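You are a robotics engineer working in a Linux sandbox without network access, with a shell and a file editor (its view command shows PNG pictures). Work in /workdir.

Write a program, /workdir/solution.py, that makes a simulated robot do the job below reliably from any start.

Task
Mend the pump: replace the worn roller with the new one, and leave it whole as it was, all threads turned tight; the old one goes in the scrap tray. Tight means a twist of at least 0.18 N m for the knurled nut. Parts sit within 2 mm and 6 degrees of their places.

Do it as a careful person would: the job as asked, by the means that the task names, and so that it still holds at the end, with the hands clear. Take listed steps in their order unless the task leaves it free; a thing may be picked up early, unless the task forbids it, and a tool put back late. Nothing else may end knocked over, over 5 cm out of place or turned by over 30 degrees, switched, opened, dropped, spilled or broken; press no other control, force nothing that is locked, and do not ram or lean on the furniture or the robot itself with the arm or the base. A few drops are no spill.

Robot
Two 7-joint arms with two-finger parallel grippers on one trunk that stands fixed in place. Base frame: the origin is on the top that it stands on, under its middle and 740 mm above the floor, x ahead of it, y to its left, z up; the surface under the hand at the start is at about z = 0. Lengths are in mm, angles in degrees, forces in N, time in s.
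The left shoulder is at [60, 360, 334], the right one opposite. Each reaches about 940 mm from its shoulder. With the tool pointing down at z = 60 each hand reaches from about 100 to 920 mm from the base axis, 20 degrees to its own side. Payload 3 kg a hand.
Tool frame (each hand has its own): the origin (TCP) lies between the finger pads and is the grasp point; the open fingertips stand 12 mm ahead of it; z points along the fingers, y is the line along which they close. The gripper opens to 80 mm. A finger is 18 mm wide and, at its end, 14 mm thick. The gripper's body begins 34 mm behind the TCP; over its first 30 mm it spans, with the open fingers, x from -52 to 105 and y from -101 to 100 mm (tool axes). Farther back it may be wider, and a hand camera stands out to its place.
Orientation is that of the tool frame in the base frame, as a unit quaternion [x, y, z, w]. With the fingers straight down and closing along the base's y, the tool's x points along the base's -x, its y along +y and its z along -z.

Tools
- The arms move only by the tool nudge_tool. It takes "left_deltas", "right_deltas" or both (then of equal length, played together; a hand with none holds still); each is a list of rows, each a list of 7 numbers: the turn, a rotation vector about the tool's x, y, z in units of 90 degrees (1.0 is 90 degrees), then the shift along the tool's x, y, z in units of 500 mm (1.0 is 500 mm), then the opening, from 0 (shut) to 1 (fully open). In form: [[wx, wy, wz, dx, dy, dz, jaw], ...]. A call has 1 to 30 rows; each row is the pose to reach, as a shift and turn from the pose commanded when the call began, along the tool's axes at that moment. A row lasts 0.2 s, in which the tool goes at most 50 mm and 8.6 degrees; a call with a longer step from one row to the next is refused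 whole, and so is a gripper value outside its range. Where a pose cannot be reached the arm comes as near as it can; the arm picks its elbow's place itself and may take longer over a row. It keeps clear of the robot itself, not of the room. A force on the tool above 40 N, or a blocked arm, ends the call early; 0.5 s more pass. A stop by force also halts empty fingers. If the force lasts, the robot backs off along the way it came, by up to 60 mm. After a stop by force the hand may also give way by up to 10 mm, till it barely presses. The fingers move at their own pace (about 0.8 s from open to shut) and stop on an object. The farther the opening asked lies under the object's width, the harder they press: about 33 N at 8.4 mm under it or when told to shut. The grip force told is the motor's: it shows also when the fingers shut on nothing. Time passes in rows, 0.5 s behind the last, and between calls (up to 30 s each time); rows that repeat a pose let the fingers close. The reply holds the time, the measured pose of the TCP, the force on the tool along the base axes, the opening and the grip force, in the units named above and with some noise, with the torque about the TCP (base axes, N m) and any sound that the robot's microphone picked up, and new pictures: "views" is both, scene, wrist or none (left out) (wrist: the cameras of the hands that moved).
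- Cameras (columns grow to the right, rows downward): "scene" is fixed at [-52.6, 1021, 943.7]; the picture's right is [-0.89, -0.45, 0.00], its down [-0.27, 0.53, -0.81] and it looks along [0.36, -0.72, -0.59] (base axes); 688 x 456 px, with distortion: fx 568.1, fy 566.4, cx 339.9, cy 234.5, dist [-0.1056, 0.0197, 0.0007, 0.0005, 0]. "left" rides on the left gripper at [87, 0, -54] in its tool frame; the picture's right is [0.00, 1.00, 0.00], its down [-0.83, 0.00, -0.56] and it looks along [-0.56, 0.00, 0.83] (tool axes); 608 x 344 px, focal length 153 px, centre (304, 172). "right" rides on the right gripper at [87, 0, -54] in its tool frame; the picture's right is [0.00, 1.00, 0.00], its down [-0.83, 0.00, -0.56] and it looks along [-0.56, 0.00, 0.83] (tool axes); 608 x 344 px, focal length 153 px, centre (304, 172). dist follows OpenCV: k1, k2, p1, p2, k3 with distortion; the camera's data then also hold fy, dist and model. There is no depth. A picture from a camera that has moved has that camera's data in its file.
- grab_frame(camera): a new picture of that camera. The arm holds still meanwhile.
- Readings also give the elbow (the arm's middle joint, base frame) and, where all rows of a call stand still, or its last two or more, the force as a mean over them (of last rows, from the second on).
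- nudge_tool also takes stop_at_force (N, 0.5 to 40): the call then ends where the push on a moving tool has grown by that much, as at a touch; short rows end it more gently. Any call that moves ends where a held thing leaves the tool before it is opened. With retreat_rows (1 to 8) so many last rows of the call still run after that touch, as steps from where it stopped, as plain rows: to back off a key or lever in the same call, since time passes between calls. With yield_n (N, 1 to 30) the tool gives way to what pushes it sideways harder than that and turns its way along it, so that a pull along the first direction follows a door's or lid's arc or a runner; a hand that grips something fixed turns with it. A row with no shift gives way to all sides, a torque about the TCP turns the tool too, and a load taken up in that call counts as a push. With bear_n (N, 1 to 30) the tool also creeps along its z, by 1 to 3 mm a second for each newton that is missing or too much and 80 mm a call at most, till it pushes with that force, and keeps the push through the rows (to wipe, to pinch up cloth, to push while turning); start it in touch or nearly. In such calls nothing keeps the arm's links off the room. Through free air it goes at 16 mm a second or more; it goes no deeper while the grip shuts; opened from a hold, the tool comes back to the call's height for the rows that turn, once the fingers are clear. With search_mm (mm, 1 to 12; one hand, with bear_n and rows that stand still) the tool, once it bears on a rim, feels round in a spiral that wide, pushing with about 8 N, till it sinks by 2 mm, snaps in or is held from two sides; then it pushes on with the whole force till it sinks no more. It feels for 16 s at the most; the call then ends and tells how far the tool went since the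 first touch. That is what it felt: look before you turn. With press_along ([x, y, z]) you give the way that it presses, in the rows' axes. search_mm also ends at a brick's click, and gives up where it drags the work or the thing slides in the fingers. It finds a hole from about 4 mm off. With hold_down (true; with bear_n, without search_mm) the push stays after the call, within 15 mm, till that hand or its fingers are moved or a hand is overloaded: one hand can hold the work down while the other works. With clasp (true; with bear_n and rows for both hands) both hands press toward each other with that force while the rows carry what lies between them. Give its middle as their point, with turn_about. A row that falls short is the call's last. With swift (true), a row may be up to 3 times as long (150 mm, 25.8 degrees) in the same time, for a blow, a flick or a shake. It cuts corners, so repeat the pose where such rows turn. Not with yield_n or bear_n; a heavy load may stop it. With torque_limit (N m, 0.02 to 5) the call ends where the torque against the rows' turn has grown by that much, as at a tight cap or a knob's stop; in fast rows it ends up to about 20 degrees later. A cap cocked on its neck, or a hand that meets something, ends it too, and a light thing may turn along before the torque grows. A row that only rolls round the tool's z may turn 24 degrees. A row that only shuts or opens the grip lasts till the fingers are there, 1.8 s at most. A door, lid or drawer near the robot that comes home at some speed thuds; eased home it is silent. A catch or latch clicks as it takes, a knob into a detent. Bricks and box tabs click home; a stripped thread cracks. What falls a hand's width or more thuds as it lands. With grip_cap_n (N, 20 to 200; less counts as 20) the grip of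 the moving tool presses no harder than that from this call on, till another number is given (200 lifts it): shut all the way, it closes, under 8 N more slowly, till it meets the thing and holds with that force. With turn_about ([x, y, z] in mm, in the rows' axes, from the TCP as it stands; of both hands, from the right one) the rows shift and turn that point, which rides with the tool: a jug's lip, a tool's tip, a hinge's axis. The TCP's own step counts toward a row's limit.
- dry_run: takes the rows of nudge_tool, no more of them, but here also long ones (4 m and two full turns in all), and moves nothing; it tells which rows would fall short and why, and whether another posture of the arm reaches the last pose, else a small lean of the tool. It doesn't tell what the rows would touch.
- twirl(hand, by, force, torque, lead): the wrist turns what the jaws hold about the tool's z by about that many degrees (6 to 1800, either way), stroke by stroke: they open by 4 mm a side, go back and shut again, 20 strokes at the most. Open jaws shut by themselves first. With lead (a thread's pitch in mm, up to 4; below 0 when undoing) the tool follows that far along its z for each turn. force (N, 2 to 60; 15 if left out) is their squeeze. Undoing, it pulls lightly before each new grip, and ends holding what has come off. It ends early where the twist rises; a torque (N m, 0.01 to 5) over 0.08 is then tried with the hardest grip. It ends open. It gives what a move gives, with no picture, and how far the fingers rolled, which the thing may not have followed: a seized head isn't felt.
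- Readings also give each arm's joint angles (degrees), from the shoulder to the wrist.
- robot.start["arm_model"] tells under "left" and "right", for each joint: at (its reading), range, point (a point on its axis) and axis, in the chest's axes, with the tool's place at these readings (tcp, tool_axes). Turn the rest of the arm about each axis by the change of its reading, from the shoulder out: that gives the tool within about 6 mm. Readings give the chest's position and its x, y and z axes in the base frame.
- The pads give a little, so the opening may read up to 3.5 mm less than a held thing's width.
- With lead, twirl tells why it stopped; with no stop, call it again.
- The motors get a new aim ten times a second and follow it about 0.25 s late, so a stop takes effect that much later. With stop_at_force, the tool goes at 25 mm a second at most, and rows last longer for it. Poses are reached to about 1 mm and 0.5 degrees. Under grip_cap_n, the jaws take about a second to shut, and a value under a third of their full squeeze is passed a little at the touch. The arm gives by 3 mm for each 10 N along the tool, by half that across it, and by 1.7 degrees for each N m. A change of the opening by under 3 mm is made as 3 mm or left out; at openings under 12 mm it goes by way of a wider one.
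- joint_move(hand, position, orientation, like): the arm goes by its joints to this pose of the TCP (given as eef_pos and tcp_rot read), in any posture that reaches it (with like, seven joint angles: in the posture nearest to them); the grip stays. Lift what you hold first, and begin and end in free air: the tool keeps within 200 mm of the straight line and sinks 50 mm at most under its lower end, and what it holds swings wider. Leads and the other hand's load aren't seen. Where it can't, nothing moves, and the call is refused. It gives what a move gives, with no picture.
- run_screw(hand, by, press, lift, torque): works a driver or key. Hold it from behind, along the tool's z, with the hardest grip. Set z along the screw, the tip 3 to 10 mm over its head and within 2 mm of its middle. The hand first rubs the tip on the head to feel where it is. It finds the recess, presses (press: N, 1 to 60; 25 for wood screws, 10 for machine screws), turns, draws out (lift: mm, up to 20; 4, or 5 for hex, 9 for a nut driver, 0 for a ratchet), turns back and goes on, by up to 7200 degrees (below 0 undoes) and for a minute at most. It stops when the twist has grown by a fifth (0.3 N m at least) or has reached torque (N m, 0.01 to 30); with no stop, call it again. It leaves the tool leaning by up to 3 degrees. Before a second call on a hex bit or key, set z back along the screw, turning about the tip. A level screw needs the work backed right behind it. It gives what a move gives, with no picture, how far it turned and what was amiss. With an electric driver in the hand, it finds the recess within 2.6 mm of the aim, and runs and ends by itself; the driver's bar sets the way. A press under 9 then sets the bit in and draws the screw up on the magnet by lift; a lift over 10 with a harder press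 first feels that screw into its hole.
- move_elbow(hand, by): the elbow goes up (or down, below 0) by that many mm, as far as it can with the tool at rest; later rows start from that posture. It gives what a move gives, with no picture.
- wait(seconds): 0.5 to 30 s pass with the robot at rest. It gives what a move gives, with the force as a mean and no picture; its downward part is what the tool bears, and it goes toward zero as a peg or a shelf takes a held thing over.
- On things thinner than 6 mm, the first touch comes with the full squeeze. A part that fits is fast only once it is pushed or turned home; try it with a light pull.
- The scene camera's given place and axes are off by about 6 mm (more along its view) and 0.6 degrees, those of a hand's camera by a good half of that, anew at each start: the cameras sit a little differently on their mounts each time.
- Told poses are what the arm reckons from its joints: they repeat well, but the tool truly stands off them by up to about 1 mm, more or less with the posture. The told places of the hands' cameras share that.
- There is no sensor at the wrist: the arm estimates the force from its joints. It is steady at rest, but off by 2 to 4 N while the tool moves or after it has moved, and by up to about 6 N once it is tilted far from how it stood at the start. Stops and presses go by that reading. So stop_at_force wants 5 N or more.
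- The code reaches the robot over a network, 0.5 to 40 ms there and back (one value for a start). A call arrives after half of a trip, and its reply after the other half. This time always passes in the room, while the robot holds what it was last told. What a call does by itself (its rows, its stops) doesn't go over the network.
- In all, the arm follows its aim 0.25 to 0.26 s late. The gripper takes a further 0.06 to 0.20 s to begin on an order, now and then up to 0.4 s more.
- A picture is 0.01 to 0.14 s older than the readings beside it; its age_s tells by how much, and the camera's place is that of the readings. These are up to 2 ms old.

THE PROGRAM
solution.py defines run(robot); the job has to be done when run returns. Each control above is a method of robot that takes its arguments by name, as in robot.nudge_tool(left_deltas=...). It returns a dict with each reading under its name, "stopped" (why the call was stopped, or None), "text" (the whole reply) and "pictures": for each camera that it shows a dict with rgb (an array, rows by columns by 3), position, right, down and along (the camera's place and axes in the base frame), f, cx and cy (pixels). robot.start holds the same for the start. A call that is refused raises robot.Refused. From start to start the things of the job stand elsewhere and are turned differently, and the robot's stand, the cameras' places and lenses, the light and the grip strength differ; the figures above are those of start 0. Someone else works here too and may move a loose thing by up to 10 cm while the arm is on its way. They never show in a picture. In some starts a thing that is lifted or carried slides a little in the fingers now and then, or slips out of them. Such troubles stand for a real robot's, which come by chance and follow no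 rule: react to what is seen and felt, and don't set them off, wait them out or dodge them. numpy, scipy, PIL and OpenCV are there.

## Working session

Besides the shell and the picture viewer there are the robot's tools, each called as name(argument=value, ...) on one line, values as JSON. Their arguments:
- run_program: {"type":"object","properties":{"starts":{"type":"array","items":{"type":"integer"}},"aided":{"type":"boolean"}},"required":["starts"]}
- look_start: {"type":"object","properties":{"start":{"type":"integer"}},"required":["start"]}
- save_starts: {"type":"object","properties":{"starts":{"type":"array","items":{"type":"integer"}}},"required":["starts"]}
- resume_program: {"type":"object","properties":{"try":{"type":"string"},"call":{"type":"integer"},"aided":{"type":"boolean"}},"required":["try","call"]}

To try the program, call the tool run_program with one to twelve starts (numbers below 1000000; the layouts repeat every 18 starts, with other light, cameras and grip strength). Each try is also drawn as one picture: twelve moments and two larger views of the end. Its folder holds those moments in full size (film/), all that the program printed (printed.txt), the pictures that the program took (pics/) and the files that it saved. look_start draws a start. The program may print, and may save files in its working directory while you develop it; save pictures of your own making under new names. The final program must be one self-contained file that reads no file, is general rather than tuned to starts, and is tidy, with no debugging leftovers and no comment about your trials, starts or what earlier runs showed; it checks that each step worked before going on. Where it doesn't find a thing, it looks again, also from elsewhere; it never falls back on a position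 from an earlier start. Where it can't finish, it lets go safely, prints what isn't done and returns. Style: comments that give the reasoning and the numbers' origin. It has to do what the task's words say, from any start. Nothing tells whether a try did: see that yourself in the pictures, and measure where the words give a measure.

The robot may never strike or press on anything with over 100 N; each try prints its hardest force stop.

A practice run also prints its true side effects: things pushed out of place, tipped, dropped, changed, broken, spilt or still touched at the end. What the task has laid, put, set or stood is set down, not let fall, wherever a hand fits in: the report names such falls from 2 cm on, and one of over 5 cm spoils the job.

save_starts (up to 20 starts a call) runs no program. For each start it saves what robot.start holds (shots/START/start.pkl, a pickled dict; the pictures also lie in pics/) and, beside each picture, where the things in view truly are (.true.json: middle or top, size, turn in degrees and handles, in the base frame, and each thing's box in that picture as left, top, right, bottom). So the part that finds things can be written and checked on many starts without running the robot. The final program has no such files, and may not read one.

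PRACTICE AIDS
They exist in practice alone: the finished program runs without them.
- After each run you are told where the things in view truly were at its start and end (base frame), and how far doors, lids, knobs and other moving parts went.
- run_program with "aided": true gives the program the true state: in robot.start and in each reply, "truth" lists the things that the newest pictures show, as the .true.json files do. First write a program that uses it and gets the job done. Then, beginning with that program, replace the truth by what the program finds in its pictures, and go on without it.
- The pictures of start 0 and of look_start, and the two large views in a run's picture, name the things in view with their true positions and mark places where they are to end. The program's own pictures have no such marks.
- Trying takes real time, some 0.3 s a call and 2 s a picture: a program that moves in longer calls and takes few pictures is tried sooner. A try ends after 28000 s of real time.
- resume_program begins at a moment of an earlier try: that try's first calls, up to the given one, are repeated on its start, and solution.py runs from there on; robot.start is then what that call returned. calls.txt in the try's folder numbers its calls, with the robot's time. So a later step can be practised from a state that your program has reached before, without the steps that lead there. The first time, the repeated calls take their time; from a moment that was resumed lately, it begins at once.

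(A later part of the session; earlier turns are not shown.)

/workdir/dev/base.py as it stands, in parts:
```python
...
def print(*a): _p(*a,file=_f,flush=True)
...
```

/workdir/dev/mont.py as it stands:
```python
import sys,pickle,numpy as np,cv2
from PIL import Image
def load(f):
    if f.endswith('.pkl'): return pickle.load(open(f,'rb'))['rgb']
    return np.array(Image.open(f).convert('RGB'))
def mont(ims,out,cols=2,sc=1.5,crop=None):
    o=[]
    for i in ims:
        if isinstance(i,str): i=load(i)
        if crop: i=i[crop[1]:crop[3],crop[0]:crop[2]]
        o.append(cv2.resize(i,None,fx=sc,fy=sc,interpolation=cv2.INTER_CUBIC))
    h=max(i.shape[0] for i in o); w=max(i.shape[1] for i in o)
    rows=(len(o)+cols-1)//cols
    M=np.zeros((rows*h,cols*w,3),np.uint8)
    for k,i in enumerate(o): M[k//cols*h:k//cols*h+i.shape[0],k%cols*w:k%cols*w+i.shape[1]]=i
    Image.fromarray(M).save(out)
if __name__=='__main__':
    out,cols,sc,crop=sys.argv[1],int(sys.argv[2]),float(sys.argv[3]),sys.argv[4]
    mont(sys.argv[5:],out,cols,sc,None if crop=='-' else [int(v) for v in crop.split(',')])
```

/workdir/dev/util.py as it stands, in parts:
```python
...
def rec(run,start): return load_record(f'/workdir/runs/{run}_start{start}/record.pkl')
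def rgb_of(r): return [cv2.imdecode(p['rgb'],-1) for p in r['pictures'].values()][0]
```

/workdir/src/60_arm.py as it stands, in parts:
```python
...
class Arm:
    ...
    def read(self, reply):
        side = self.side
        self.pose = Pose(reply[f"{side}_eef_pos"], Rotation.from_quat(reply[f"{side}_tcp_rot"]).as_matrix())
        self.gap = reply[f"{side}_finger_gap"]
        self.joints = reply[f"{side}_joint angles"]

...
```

```bash
cd /workdir && for x in "76 104 116" "76 329 344" "81 228 241"; do set -- $x; echo == $x; dev/lg 019 $1 $2 $3 175 | grep -v "follow pump\|follow scrap\|free_spot\| bring \|put_by"; done; grep -h "stopped in row" runs/019_start82/log.txt | grep -v "changed by as much\|torque\|twist" | sed -E 's/ +/ /g' | cut -c1-300
```

```text
== 76 104 116
104 174.9 . r 7 stop=8.0 [305. 383.5 146.9] y-163.1 t0.5 F [-0.6 -0.2 0.7] Tz -0.06 g 24.7/33 q [26 56 -25 -116] 
105 175.8 . r 2 stop=15 [304.9 383.3 156.5] y-162.6 t0.5 F [-0.6 -1.3 -0.1] Tz -0.05 g 24.7/33 q [27 56 -25 -116] 
105 175.8 set_aside knurled nut 1 right [305.6 383.1 117.4]
106 176.9 . r 2 [305. 383.1 180.1] y-162.6 t0.5 F [0.4 -1. -0.8] Tz 0.13 g 24.7/33 q [27 55 -24 -117] 
107 179.4 . r 6 [238.9 182.4 215.8] y-162.6 t0.5 F [0.2 -0.9 1.3] Tz -0.05 g 24.7/34 q [38 121 -13 -116] 
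108 183.1 . joint r 0 [259. 161. 213.9] y59.4 t0.7 F [1.2 -0.7 1.4] Tz 0.09 g 0.0/25 q [64 5 123 -1 11] heard: thud | stopped: the held thing left the tool; the commanded pose
108 183.1 !! Lost the knurled nut 1 slipped out of the fingers
108 183.1 recover knurled nut 1
109 184.4 . r 2 [259.1 161.1 213.9] y59.9 t0.7 F [0.6 -0.7 0.5] Tz -0.05 g 41.9/0 q [5 123 -1 10] 
110 187.9 . wait r 0 seco=3 [259.1 161.1 213.9] y59.9 t0.7 F [0.4 -0.7 0.6] Tz -0.04 g 41.9/0 q [5 123 -1 10] 
111 187.9 = search knurled nut 1 view111 True [259.2 160.4 0.0 y0.0 t0.0] 607,-72,0/t0:0.37 604,-64,7/t54:0.38 595,-66,13/t90:0.41 601,-71,18/t180:0.35 259,160,0/t0:1.00 267,1
111 187.9 pick_up knurled nut 1 [305.7 382.9 117.5]
112 190.6 . r 2 [259. 161.1 213.9] y59.9 t0.7 F [0.5 -0.7 0.6] Tz -0.04 g 41.9/0 q [5 123 -1 10] 
112 190.6 approach knurled nut 1 [259.2 160.4 57.0 y-120.0 t180.0]
113 191.8 . r 3 [259.6 160.4 180.5] y59.9 t0.2 F [-0.5 -0.2 1.1] Tz -0.04 g 41.9/0 q [5 125 -2 10] 
114 191.8 = follow knurled nut 1 view114 ([259.2 160.5 0.0 y0.0 t0.0] 1.00)
114 191.8 = search knurled nut 1 view114 False [259.2 160.5 0.0 y0.0 t0.0] 616,-72,0/t0:0.28 616,-88,7/t54:0.57 612,-85,13/t90:0.67 602,-70,18/t180:0.28 259,160,0/t0:1.00 268,
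115 199.1 . r 13 stop=8.0 [259.2 160.6 56.3] y59.9 t0.1 F [0.9 -0.5 -0.3] Tz 0.28 g 41.9/0 q [4 125 -4 12] 
116 199.1 = follow knurled nut 1 view116 ([259.3 160.6 0.0 y0.0 t0.0] 1.00)
116 199.1 = search knurled nut 1 view116 False [259.3 160.6 0.0 y0.0 t0.0] 259,161,0/t0:1.00 262,169,7/t54:0.70 252,150,13/t90:0.62 262,165,18/t180:0.53 489,130,0/t0:0.21 478,
116 199.1 close_on knurled nut 1 [259.3 160.6 17.0 y-120.0 t180.0] 25
== 76 329 344
329 538.2 . r 3 [220.7 120.4 180.2] y56.5 t0.3 F [1.2 0.6 1.1] Tz 0.28 g 44.6/0 q [0 135 0 15] 
330 538.2 = follow bridge view330 ([220.4 120.5 -0.0 y-33.4 t0.0] 0.76)
331 543.7 . r 12 stop=8.0 [220.4 120.5 62. ] y56.5 t0.3 F [1.3 -0.8 0.1] Tz 0.08 g 44.6/0 q [1 135 -2 16] 
332 543.7 = follow bridge view332 ([220.2 120.4 -0.0 y-33.3 t0.0] 0.82)
332 543.7 close_on bridge [220.2 120.4 22.0 y-123.3 t180.0] 27.50
333 546.1 . r 9 stop=8.0 [220.1 120.8 21.6] y56.9 t0.2 F [1.4 1.5 -0.6] Tz 0.20 g 44.6/0 q [1 134 -2 16] 
334 547.4 . r 2 [220.1 120.7 21.6] y56.9 t0.1 F [1.4 0.1 1.4] Tz 0.17 g 27.7/33 q [1 134 -2 16] 
334 547.4 = close_on True
335 548.6 . r 5 [220.1 120.4 51.6] y56.9 t0.2 F [0.6 0.3 -0.1] Tz -0.15 g 0.0/25 q [2 135 -2 16] stopped in row 4: the held thing left the tool; the commanded pose is now the 
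335 548.6 !! Lost the bridge slipped out of the fingers
335 548.6 recover bridge
336 550.0 . r 2 [220.1 120.3 51.6] y56.9 t0.2 F [0.7 0.4 -0.3] Tz -0.15 g 44.6/0 q [2 135 -2 16] 
337 553.5 . wait r 0 seco=3 [220.1 120.3 51.6] y56.9 t0.2 F [0.7 0.4 -0.3] Tz -0.14 g 44.6/0 q [2 135 -2 16] 
338 555.4 . r 7 [220.5 120.1 180.3] y56.9 t0.2 F [0.7 -0.7 1.1] Tz -0.05 g 44.6/0 q [4 136 0 15] 
339 555.4 = search bridge view339 True [220.3 120.7 0.0 y146.1 t0.0] 220,121,0/t0:0.87 227,137,15/t93:0.41
339 555.4 install bridge
339 555.4 put_on bridge 0.00
339 555.4 pick_up bridge [340.9 327.6 109.7]
340 557.1 . r 2 [220.5 120.1 180.1] y56.9 t0.2 F [0.7 -0.7 1. ] Tz -0.05 g 44.6/0 q [4 136 0 15] 
340 557.1 approach bridge [220.3 120.7 62.0 y-123.9 t180.0]
341 557.1 = follow bridge view341 ([220.5 121.0 0.0 y146.6 t0.0] 0.79)
341 557.1 = search bridge view341 False [220.5 121.0 0.0 y146.6 t0.0] 220,121,0/t0:0.82 214,111,15/t93:0.51
342 563.2 . r 12 stop=8.0 [219.6 121. 61.8] y56.9 t0.2 F [0. 0.2 0.9] Tz 0.16 g 44.6/0 q [3 135 -3 17] 
343 563.2 = follow bridge view343 ([220.1 120.7 0.0 y146.6 t0.0] 0.87)
343 563.2 = search bridge view343 False [220.1 120.7 0.0 y146.6 t0.0] 220,121,0/t0:0.87 237,127,15/t93:0.34
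343 563.2 close_on bridge [220.1 120.7 22.0 y-123.4 t180.0] 27.50
344 566.0 . r 8 stop=8.0 [221. 121.2 22.2] y56.6 t0.3 F [1.3 -1.5 0. ] Tz 0.24 g 44.6/0 q [2 133 -4 18] 
== 81 228 241
228 365.4 . l 2 [157.7 -69. 121.8] y-135.2 t0.7 F [0.2 -0.1 1.7] Tz 0.03 g 15.1/38 q [5 149 0 -58] 
228 365.4 = close_on True
229 366.5 . l 3 stop=30 [157.7 -69. 133.5] y-135.2 t0.7 F [0.6 -0.8 -1.1] Tz 0.11 g 15.1/38 q [5 149 1 -59] 
229 366.5 set_aside roller plate left [157. -69.3 100.8]
230 368.1 . l 3 [156.8 -68.8 180.4] y-135.2 t0.7 F [1.2 -0.3 0.1] Tz 0.02 g 15.1/38 q [6 148 2 -59] 
231 369.0 . l 2 [156.7 -68.7 214.8] y-135.2 t0.7 F [-0.4 0.7 0. ] Tz -0.06 g 15.1/38 q [6 147 2 -60] 
232 370.9 . joint l 0 [400.5 -180. 215.2] y-102.7 t0.1 F [0.1 -0.3 0. ] Tz 0.09 g 15.1/38 q [56 1 106 -1 -44] 
233 371.8 . l 3 [399.5 -178.4 179.6] y-102.7 t0.1 F [0.2 0. 0.7] Tz 0.21 g 0.0/29 q [2 107 -1 -44] heard: thud | stopped in row 3: the held thing left the tool; the commanded 
233 371.8 !! Lost the roller plate slipped out of the fingers
233 371.8 recover roller plate
234 373.1 . l 2 [399.5 -178.4 179.6] y-102.7 t0.1 F [0.2 -0.2 0.9] Tz 0.21 g 32.1/0 q [2 107 -1 -44] 
235 376.6 . wait r 0 seco=3 [-85.1 -795.7 379.8] y-63.3 t0.2 F [1.8 0.6 0.7] Tz -0.03 g 79.9/0 q [-2 130 0 -45] 
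236 376.6 = search roller plate view236 True [368.9 -184.3 0.0 y41.0 t0.0] 379,-33,4/t0:0.25 388,-30,23/t121:0.44 369,-184,0/t0:0.77 376,-175,19/t121:0.45
236 376.6 pick_up roller plate [156.6 -69.5 100.4]
237 378.1 . l 2 [399.5 -178.4 179.6] y-102.7 t0.1 F [0.2 -0.3 0.8] Tz 0.21 g 32.1/0 q [2 107 -1 -44] 
237 378.1 approach roller plate [368.9 -184.3 62.0 y-169.0 t180.0]
238 379.0 . l 2 [399.7 -178.4 215.3] y-102.7 t0.2 F [-0.2 -0.6 -0.5] Tz 0.03 g 32.1/0 q [2 106 -1 -44] 
239 382.4 . joint l 0 [369.3 -184.7 215.3] y10.9 t0.0 F [0.6 -1.2 0.3] Tz 0.14 g 32.1/0 q [60 0 108 0 71] 
240 383.5 . l 3 [368.5 -183.6 179.9] y10.9 t0.1 F [-0.1 0.5 0.3] Tz 0.11 g 32.1/0 q [0 110 0 72] 
241 383.5 = follow roller plate view241 ([368.6 -185.1 0.0 y41.0 t0.0] 0.84)
241 383.5 = search roller plate view241 False [368.6 -185.1 0.0 y41.0 t0.0] 369,-185,0/t0:0.84 357,-183,19/t121:0.58
318 517.1 . nudge r 3 bear=10 sear=4 [312.2 192.4 101.4] y-178.3 t3.2 F [-0.6 -0.8 0.9] Tz 0.05 g 19.1/34 q [ 4 116 -8 -110] the right tool went since the first touch: [-0.9, -1.1, -29.3] | stopped in row 3 (right hand): it sank and bears again, or is held from two sides; the commanded pose is now t
510 796.2 . nudge r 8 stop=8.0 [220.9 75.2 23.3] y15.1 t0.2 F [ 0.4 -0.2 0.2] Tz -0.04 g 41.9/0 q [ 1 142 -2 56] stopped in row 8 (right hand): the force on the tool passed its limit at 40 N (the readings are from after the stop); the commanded pose is now the measured one
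```

```bash
cd /workdir && dev/lg 019 82 286 322 165 | grep -v "follow pump\|follow scrap\|free_spot\| bring \|put_by"; echo; dev/lg 019 82 503 519 165 | grep -v "follow pump\|follow scrap\|free_spot\| bring \|put_by"
```

```text
286 473.6 . r 15 stop=8.0 [359.4 -161. 35.3] y78.5 t15.8 F [0.8 -1.2 1. ] Tz 0.00 g 19.5/34 q [2 153 -28 -18] 
287 475.5 . r 13 stop=6 [359.9 -160. 25.2] y78.5 t15.8 F [-0.2 -1.7 1.5] Tz 0.01 g 19.5/34 q [2 152 -29 -17] stopped in row 7: TOUCH
287 475.5 release new roller
288 476.8 . r 2 [359.9 -160.1 25.1] y78.5 t15.8 F [-0.2 -1.6 1.3] Tz 0.01 g 35.6/0 q [2 152 -29 -17] 
289 478.1 . r 4 [359.8 -160.5 59.6] y78.5 t15.8 F [0.3 -0.6 0.7] Tz -0.29 g 35.6/0 q [4 154 -24 -21] 
290 478.1 = follow new roller view290 ([359.5 -160.0 0.0 y93.8 t0.0] 0.90)
290 478.1 = lay_down True
290 478.1 pick_up new roller [312.3 193.8 75.3]
291 479.1 . r 2 [359.8 -160.3 59.5] y78.5 t15.8 F [0.1 -0.7 0.9] Tz -0.29 g 35.6/0 q [4 154 -24 -21] 
291 479.1 approach new roller [359.5 -160.0 65.0 y-101.2 t180.0]
292 480.8 . r 6 [359. -159. 180.2] y78.9 t0.2 F [0.4 -0.3 -1.9] Tz -0.20 g 35.6/0 q [4 162 2 -46] 
293 480.8 = follow new roller view293 ([360.4 -160.2 0.0 y93.8 t0.0] 0.87)
294 485.9 . r 12 stop=8.0 [360.7 -160.3 65.2] y78.9 t0.1 F [0.2 -0.7 -0.1] Tz 0.11 g 35.6/0 q [3 162 -3 -44] 
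295 485.9 = follow new roller view295 ([359.9 -160.1 0.0 y93.8 t0.0] 0.89)
295 485.9 close_on new roller [359.9 -160.1 25.0 y-101.2 t180.0] 20.50
296 486.9 . r 2 [360.6 -160.3 65.2] y78.9 t0.1 F [0.2 -0.8 0. ] Tz 0.12 g 35.6/0 q [3 162 -3 -44] 
297 489.2 . r 9 stop=8.0 [360.2 -160.1 25.4] y78.6 t0.2 F [0. -0.1 1.8] Tz 0.16 g 35.6/0 q [1 160 -4 -42] 
298 490.3 . r 2 [360.2 -160.1 25.4] y78.6 t0.2 F [0.1 -0.3 2. ] Tz 0.16 g 19.5/33 q [1 160 -4 -42] 
298 490.3 = close_on True
299 491.8 . r 5 [359.4 -160.5 55.4] y78.6 t0.2 F [-0.8 0.1 -0.6] Tz -0.20 g 19.5/34 q [3 162 -3 -42] 
299 491.8 approach pump [312.1 195.5 99.8 y1.7 t179.7]
300 493.5 . r 6 [358.8 -160.3 180.2] y78.6 t0.1 F [-0.3 -1.9 0.2] Tz -0.27 g 19.5/34 q [5 163 3 -47] 
301 494.4 . r 2 [359.2 -159.7 214.6] y78.6 t0.1 F [-1.7 -1.3 -0.9] Tz -0.20 g 19.5/34 q [5 161 3 -47] 
302 496.8 . joint r 0 [312.3 195.4 215.1] y-178.3 t0.6 F [-1.1 -0.4 0.4] Tz -0.03 g 19.5/34 q [63 2 112 0 -116] 
303 497.9 . r 3 [311.8 195.8 180.3] y-178.3 t0.1 F [-0.9 0.2 -0.2] Tz -0.12 g 19.5/34 q [3 114 -1 -115] 
304 497.9 = measure_hold view304 new roller grip-point [-1.5 0.2 0.6] axis [-0.5 0.1 -57.3] yaw -15.3 0.78
305 499.4 . r 4 [314.7 192.9 138. ] y-178.3 t0.4 F [-1.1 -1.6 0.1] Tz -0.04 g 19.5/34 q [3 114 -2 -115] 
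306 500.3 . r 2 [314.7 192.8 138.9] y-178.3 t0.7 F [0.4 -0.3 1.6] Tz -0.14 g 19.5/34 q [3 114 -1 -116] 
307 501.2 . r 2 [313.9 192.6 138.4] y-178.3 t0.4 F [-0.5 -0.4 0. ] Tz -0.14 g 19.5/34 q [3 114 -2 -115] 
308 502.1 . r 2 [313.9 192.5 138.3] y-178.3 t0.7 F [-0.7 -0.2 0.7] Tz -0.15 g 19.5/34 q [3 114 -1 -116] 
309 504.7 . r 20 stop=8.0 [313.6 192.7 121.1] y-178.3 t0.6 F [-0.8 -1.5 2. ] Tz 0.12 g 19.1/34 q [4 114 -2 -116] stopped in row 11: TOUCH
310 506.0 . r 4 stop=30 [314.9 193.4 140.3] y-178.3 t0.6 F [0.5 -0.5 0. ] Tz -0.16 g 19.1/34 q [4 114 -2 -116] 
310 506.0 approach pump [314.4 192.8 102.4 y1.7 t179.6]
311 507.2 . r 3 [314. 192.6 180.6] y-178.3 t0.4 F [-0.4 -0.9 -0.5] Tz -0.12 g 19.1/34 q [4 114 -2 -115] 
312 507.2 = measure_hold view312 new roller grip-point [-0.9 0.2 0.7] axis [2.8 0.1 -57.2] yaw -15.3 0.75
313 508.7 . r 4 [313.4 192.8 137.7] y-178.4 t2.9 F [-0.4 -1.4 1.2] Tz 0.01 g 19.1/34 q [3 116 -6 -111] 
314 509.6 . r 2 [313.5 192.8 138.8] y-178.4 t2.9 F [0.3 -0.1 0.4] Tz -0.06 g 19.1/34 q [3 116 -6 -111] 
315 510.5 . r 2 [313.4 192.9 138.6] y-178.4 t3.4 F [-0.8 -1.6 0.5] Tz -0.07 g 19.1/34 q [3 116 -7 -111] 
316 511.4 . r 2 [313.3 192.9 137.4] y-178.4 t3.0 F [0.3 0.1 1.8] Tz -0.08 g 19.1/34 q [3 116 -6 -111] 
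317 513.2 . r 20 stop=8.0 [313.4 193.4 130.7] y-178.4 t3.0 F [0.9 -2.3 0.9] Tz 0.06 g 19.1/34 q [3 116 -7 -111] stopped in row 6: TOUCH
318 517.1 . r 3 bear=10 sear=4 [312.2 192.4 101.4] y-178.3 t3.2 F [-0.6 -0.8 0.9] Tz 0.05 g 19.1/34 q [4 116 -8 -110] the right tool went since the first touch: [-0.
318 517.1 release new roller
319 518.2 . r 2 [312.2 192.4 101.3] y-178.3 t3.2 F [-0.2 -0.5 0.2] Tz 0.05 g 35.0/0 q [4 116 -8 -110] 
320 519.5 . r 4 [312.5 192.4 136.1] y-178.3 t3.2 F [-2.1 -2.2 1.3] Tz -0.19 g 35.0/0 q [4 116 -7 -111] 
320 519.5 lift_of new roller
320 519.5 approach pump [312.5 192.4 136.1 y1.7 t176.8]
321 520.6 . r 3 [312.2 192.3 180.5] y-178.3 t3.2 F [0.1 -0.7 -1.3] Tz -0.17 g 35.0/0 q [5 116 -6 -111] 
322 520.6 = lift_of -0.00
322 520.6 install roller plate
322 520.6 put_on roller plate 0.00
322 520.6 pick_up roller plate [336.7 193.4 102.6]

503 784.4 = follow knurled nut 2 view503 ([220.7 75.2 0.0 y0.0 t0.0] 1.00)
504 785.4 . r 2 [211.8 70.2 215.3] y30.1 t15.0 F [0.2 -1.4 1.3] Tz -0.20 g 41.9/0 q [10 151 -19 58] 
505 786.6 . joint r 0 [220.6 75.5 215.4] y14.9 t0.2 F [0.3 0. 0.1] Tz -0.12 g 41.9/0 q [63 7 142 1 54] 
506 787.7 . r 3 [220.8 75.4 180. ] y15.1 t0.5 F [-0.5 -0.8 -0.5] Tz 0.00 g 41.9/0 q [7 144 0 54] 
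507 793.1 . r 13 stop=8.0 [220.5 74.5 56.8] y15.1 t0.1 F [0.1 -0.1 0.6] Tz 0.02 g 41.9/0 q [1 143 -2 56] 
508 793.1 = follow knurled nut 2 view508 ([221.4 75.3 0.0 y0.0 t0.0] 0.98)
508 793.1 close_on knurled nut 2 [221.4 75.3 17.0 y-165.0 t180.0] 25
509 794.1 . r 2 [221. 75.2 56.8] y15.1 t0.1 F [0.2 -0.9 0.2] Tz 0.00 g 41.9/0 q [1 143 -2 56] 
510 796.2 . r 8 stop=8.0 [220.9 75.2 23.3] y15.1 t0.2 F [0.4 -0.2 0.2] Tz -0.04 g 41.9/0 q [1 142 -2 56] stopped in row 8: the force on the tool passed its limit at 
511 797.5 . r 4 [221.1 75.4 56.8] y15.1 t0.1 F [-0.4 0.1 0.5] Tz -0.28 g 41.9/0 q [2 143 -2 56] 
511 797.5 = close_on False
512 798.5 . r 2 [221. 75.4 56.6] y15.1 t0.1 F [-0.5 0.4 0.6] Tz -0.28 g 41.9/0 q [2 143 -2 56] 
512 798.5 approach knurled nut 2 [212.4 70.1 55.6 y-150.0 t165.0]
513 800.2 . r 6 [221.5 75.3 180.6] y15.1 t0.1 F [-1.2 -0.1 0.6] Tz -0.16 g 41.9/0 q [3 144 0 55] 
514 801.1 . r 2 [222.1 75.3 214.7] y15.1 t0.1 F [-0.2 -1.6 -0.1] Tz -0.10 g 41.9/0 q [3 142 0 54] 
515 802.3 . joint r 0 [211.8 70.6 215.1] y30.1 t15.3 F [1. -1.3 1.3] Tz -0.11 g 41.9/0 q [65 7 151 -20 59] 
516 803.4 . r 3 [212.6 69.5 180.3] y29.9 t14.7 F [0.6 -0.6 -0.8] Tz 0.12 g 41.9/0 q [7 152 -25 63] 
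517 803.4 = follow knurled nut 2 view517 ([220.8 75.2 0.0 y0.0 t0.0] 1.00)
518 809.0 . r 13 stop=8.0 [212.6 69.7 55.7] y30.0 t14.6 F [1.3 -0.8 0.8] Tz 0.10 g 41.9/0 q [-1 144 -63 96] 
519 809.0 = follow knurled nut 2 view519 ([220.6 75.5 0.0 y0.0 t0.0] 0.90)
519 809.0 close_on knurled nut 2 [220.6 75.5 17.0 y-150.0 t165.0] 25
```

```bash
cd /workdir && python3 - <<'E'
exec(open('/workdir/dev/util.py').read())
R=rec('019',82)
print(R[510][2]['text']); print(np.round(R[510][1]['right_deltas'],3)[-1])
print([ (t['name'],t['centre']) for t in R[508][2]['truth']])
ims=[rgb_of(R[i][2]) for i in (503,508)]
mont(ims,'/tmp/m.png',2,1.3)
R=rec('017',48)
for i,(n,k,r) in enumerate(R):
    if 'passed its limit' in (r.get('stopped') or ''):
        s='left' if 'left_deltas' in k else 'right'
        print(i,n,r[s+'_eef_pos'],r[s+'_joint angles'],r[s+'_ft_force'],r[s+'_finger_gap'],r['stopped'][:50])
E
```

```text
time_s: 796.2
left_eef_pos: [-334.2, 597.5, 380.0]
left_tcp_rot: [0.788, -0.616, 0.001, 0.0]
left_ft_force: [-0.7, -0.3, -2.1]
left_torque: [0.05, -0.24, 0.16]
left_finger_gap: 79.9
left_grasp_force: 0.0
left_joint angles: [-142.3, -17.1, -6.1, 129.8, -1.9, 67.2, -43.5]
left_elbow: [66.0, 344.1, 660.0]
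right_eef_pos: [220.9, 75.2, 23.3]
right_tcp_rot: [-0.131, 0.991, -0.001, 0.001]
right_ft_force: [0.4, -0.2, 0.2]
right_torque: [0.03, 0.16, -0.04]
right_finger_gap: 41.9
right_grasp_force: 0.1
right_joint angles: [68.5, 25.0, 0.9, 141.9, -2.1, 13.1, 56.3]
right_elbow: [135.1, -166.2, 585.8]
right joints allow a turn about the tool's z of: [100.0, -310.0]
chest position: [-0.1, 0.3, 333.9]
chest axes: [[1.0, 0.0, 0.0], [0.0, 1.0, 0.0], [0.0, 0.0, 1.0]]
stops so far: 1, the hardest at 40 N
stopped in row 8 (right hand): the force on the tool passed its limit at 40 N (the readings are from after the stop); the commanded pose is now the measured one
[-0.   -0.    0.   -0.    0.    0.08  0.53]Traceback (most recent call last):
  File "<stdin>", line 4, in <module>
KeyError: 'centre'
```

View /tmp/m.png

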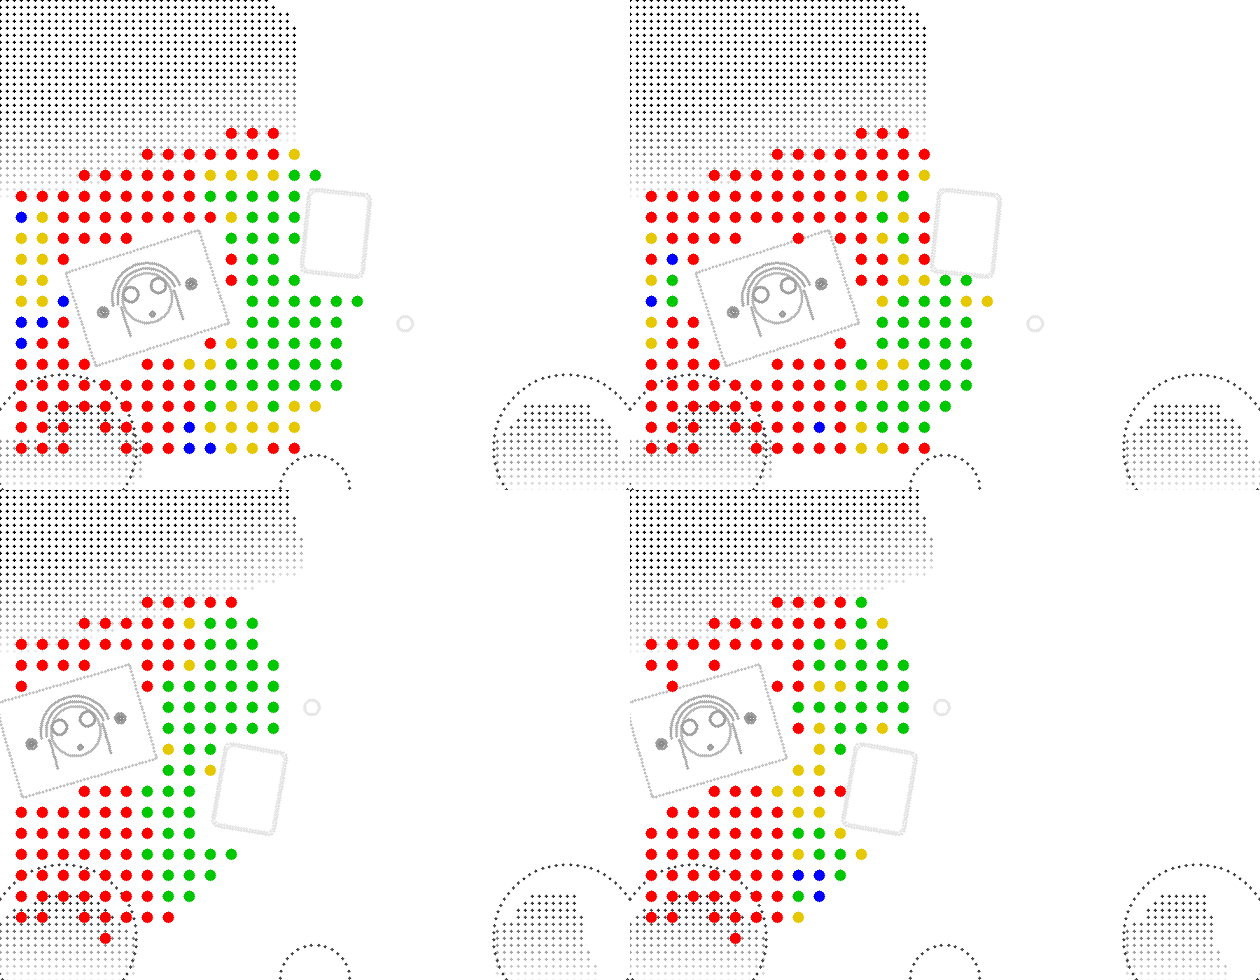

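```bash
cd /workdir && python3 - <<'E'
exec(open('/workdir/dev/util.py').read())
R=rec('019',82)
print([ (t['name'],t.get('centre')) for t in R[508][2]['truth']])
ims=[rgb_of(R[i][2]) for i in (503,508)]
mont(ims,'/tmp/m2.png',2,1.2)
R=rec('017',48)
for i,(n,k,r) in enumerate(R):
    if 'passed its limit' in (r.get('stopped') or ''):
        s='left' if 'left_deltas' in k else 'right'
        print(i,n,r[s+'_eef_pos'],r[s+'_joint angles'],r[s+'_ft_force'],r[s+'_finger_gap'],r['stopped'][:50])
E
dev/lg 019 82 520 530 165 | grep -v "follow pump\|follow scrap\|free_spot\| bring \|put_by"; grep -E "set_aside knurled nut 2" -A22 runs/019_start82/log.txt | grep -E "lay_down|stop=6" | head -3 | cut -c1-200
```

```text
[('media pump', [336.0, 194.0, 65.0]), ('roller', [312.0, 193.0, 89.0]), ('roller plate', [331.0, 193.0, 116.0]), ('bearing bridge', [337.0, 194.0, 121.0]), ('knurled nut', [334.0, 260.0, 126.0]), ('knurled nut', [221.0, 75.0, 9.0]), ('worn roller', [398.0, -41.0, 17.0]), ('scrap tray', None), ('scrap tray', [400.0, -40.0, 15.0]), ('leaflet', [587.0, 185.0, 133.0])]
56 nudge_tool [319.1, 91.1, 132.0] [42.5, -5.1, 3.7, 161.0, 1.0, 24.2, -126.0] [0.4, -0.3, -1.2] 25.5 stopped in row 1 (left hand): the force on the too
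108 nudge_tool [399.0, 239.1, 12.5] [18.4, 20.0, 0.6, 159.5, -1.8, 0.4, 46.0] [0.4, -0.8, 0.8] 24.6 stopped in row 8 (left hand): the force on the too
520 810.0 . r 2 [211. 70.7 55.4] y29.9 t15.3 F [0.2 -0.1 1.7] Tz -0.11 g 41.9/0 q [-2 144 -65 98] 
521 812.1 . r 8 stop=8.0 [220.7 75.6 17.2] y29.9 t15.0 F [0.6 -1.2 1.8] Tz 0.05 g 41.9/0 q [-7 138 -74 108] 
522 813.2 . r 2 [220.6 75.5 17.1] y30.0 t14.9 F [0.5 -1. 1.6] Tz 0.04 g 24.8/34 q [-7 138 -74 108] 
522 813.2 = close_on True
523 814.7 . r 5 [220.5 75. 46.8] y29.9 t15.0 F [0.2 -1.1 -0.2] Tz -0.14 g 24.8/34 q [-3 142 -66 99] 
523 814.7 set_aside knurled nut 2 right [339.5 128. 117.9]
524 817.9 . r 7 [220.1 75. 180. ] y29.9 t15.0 F [-0.1 -0.1 0.2] Tz -0.18 g 24.8/34 q [13 151 -25 62] 
525 818.8 . r 2 [220.1 74.8 215. ] y30.0 t15.2 F [-0.1 -1.3 1.5] Tz -0.03 g 24.8/34 q [13 150 -18 56] 
526 820.3 . joint r 0 [259.8 20.3 215.5] y47.3 t15.1 F [-0.6 -0.8 1.5] Tz -0.17 g 24.8/34 q [71 -10 158 -16 28] 
527 821.4 . r 3 [260.3 20. 179.8] y47.3 t14.9 F [1.2 -0.6 2.1] Tz 0.10 g 24.8/34 q [-9 159 -18 30] 
528 821.4 = measure_hold view528 knurled nut 2 grip-point [-1.4 0.1 0.3] axis [-15.4 0.3 -55.2] yaw 30.0 0.65
528 821.4 lay_down knurled nut 2 [259.0 18.9 17.0 y-132.8 t164.4]
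529 822.5 . r 2 [258.9 18.5 179.8] y47.2 t15.4 F [0. -0.6 1.1] Tz -0.07 g 24.8/34 q [-9 160 -19 31] 
530 829.1 . r 16 stop=8.0 [259.7 19.4 27.4] y47.3 t15.6 F [-0.1 -2.1 -0.2] Tz 0.01 g 24.8/35 q [-33 152 -45 60] 
197  324.0    lay_down knurled nut 2 [259.9 -0.7 17.5 y-104.1 t179.8]
200  333.8     . nudge r 13 stop=6 [259.7  -0.7  17.7] y76.0 t0.5 F [-2.  -0.4  0.3] Tz -0.01 g 25.4/34 q [  0 151  -4 -12] stopped in row 8 (right hand): the force on the tool changed by as much as w
203  336.2    = lay_down True
```

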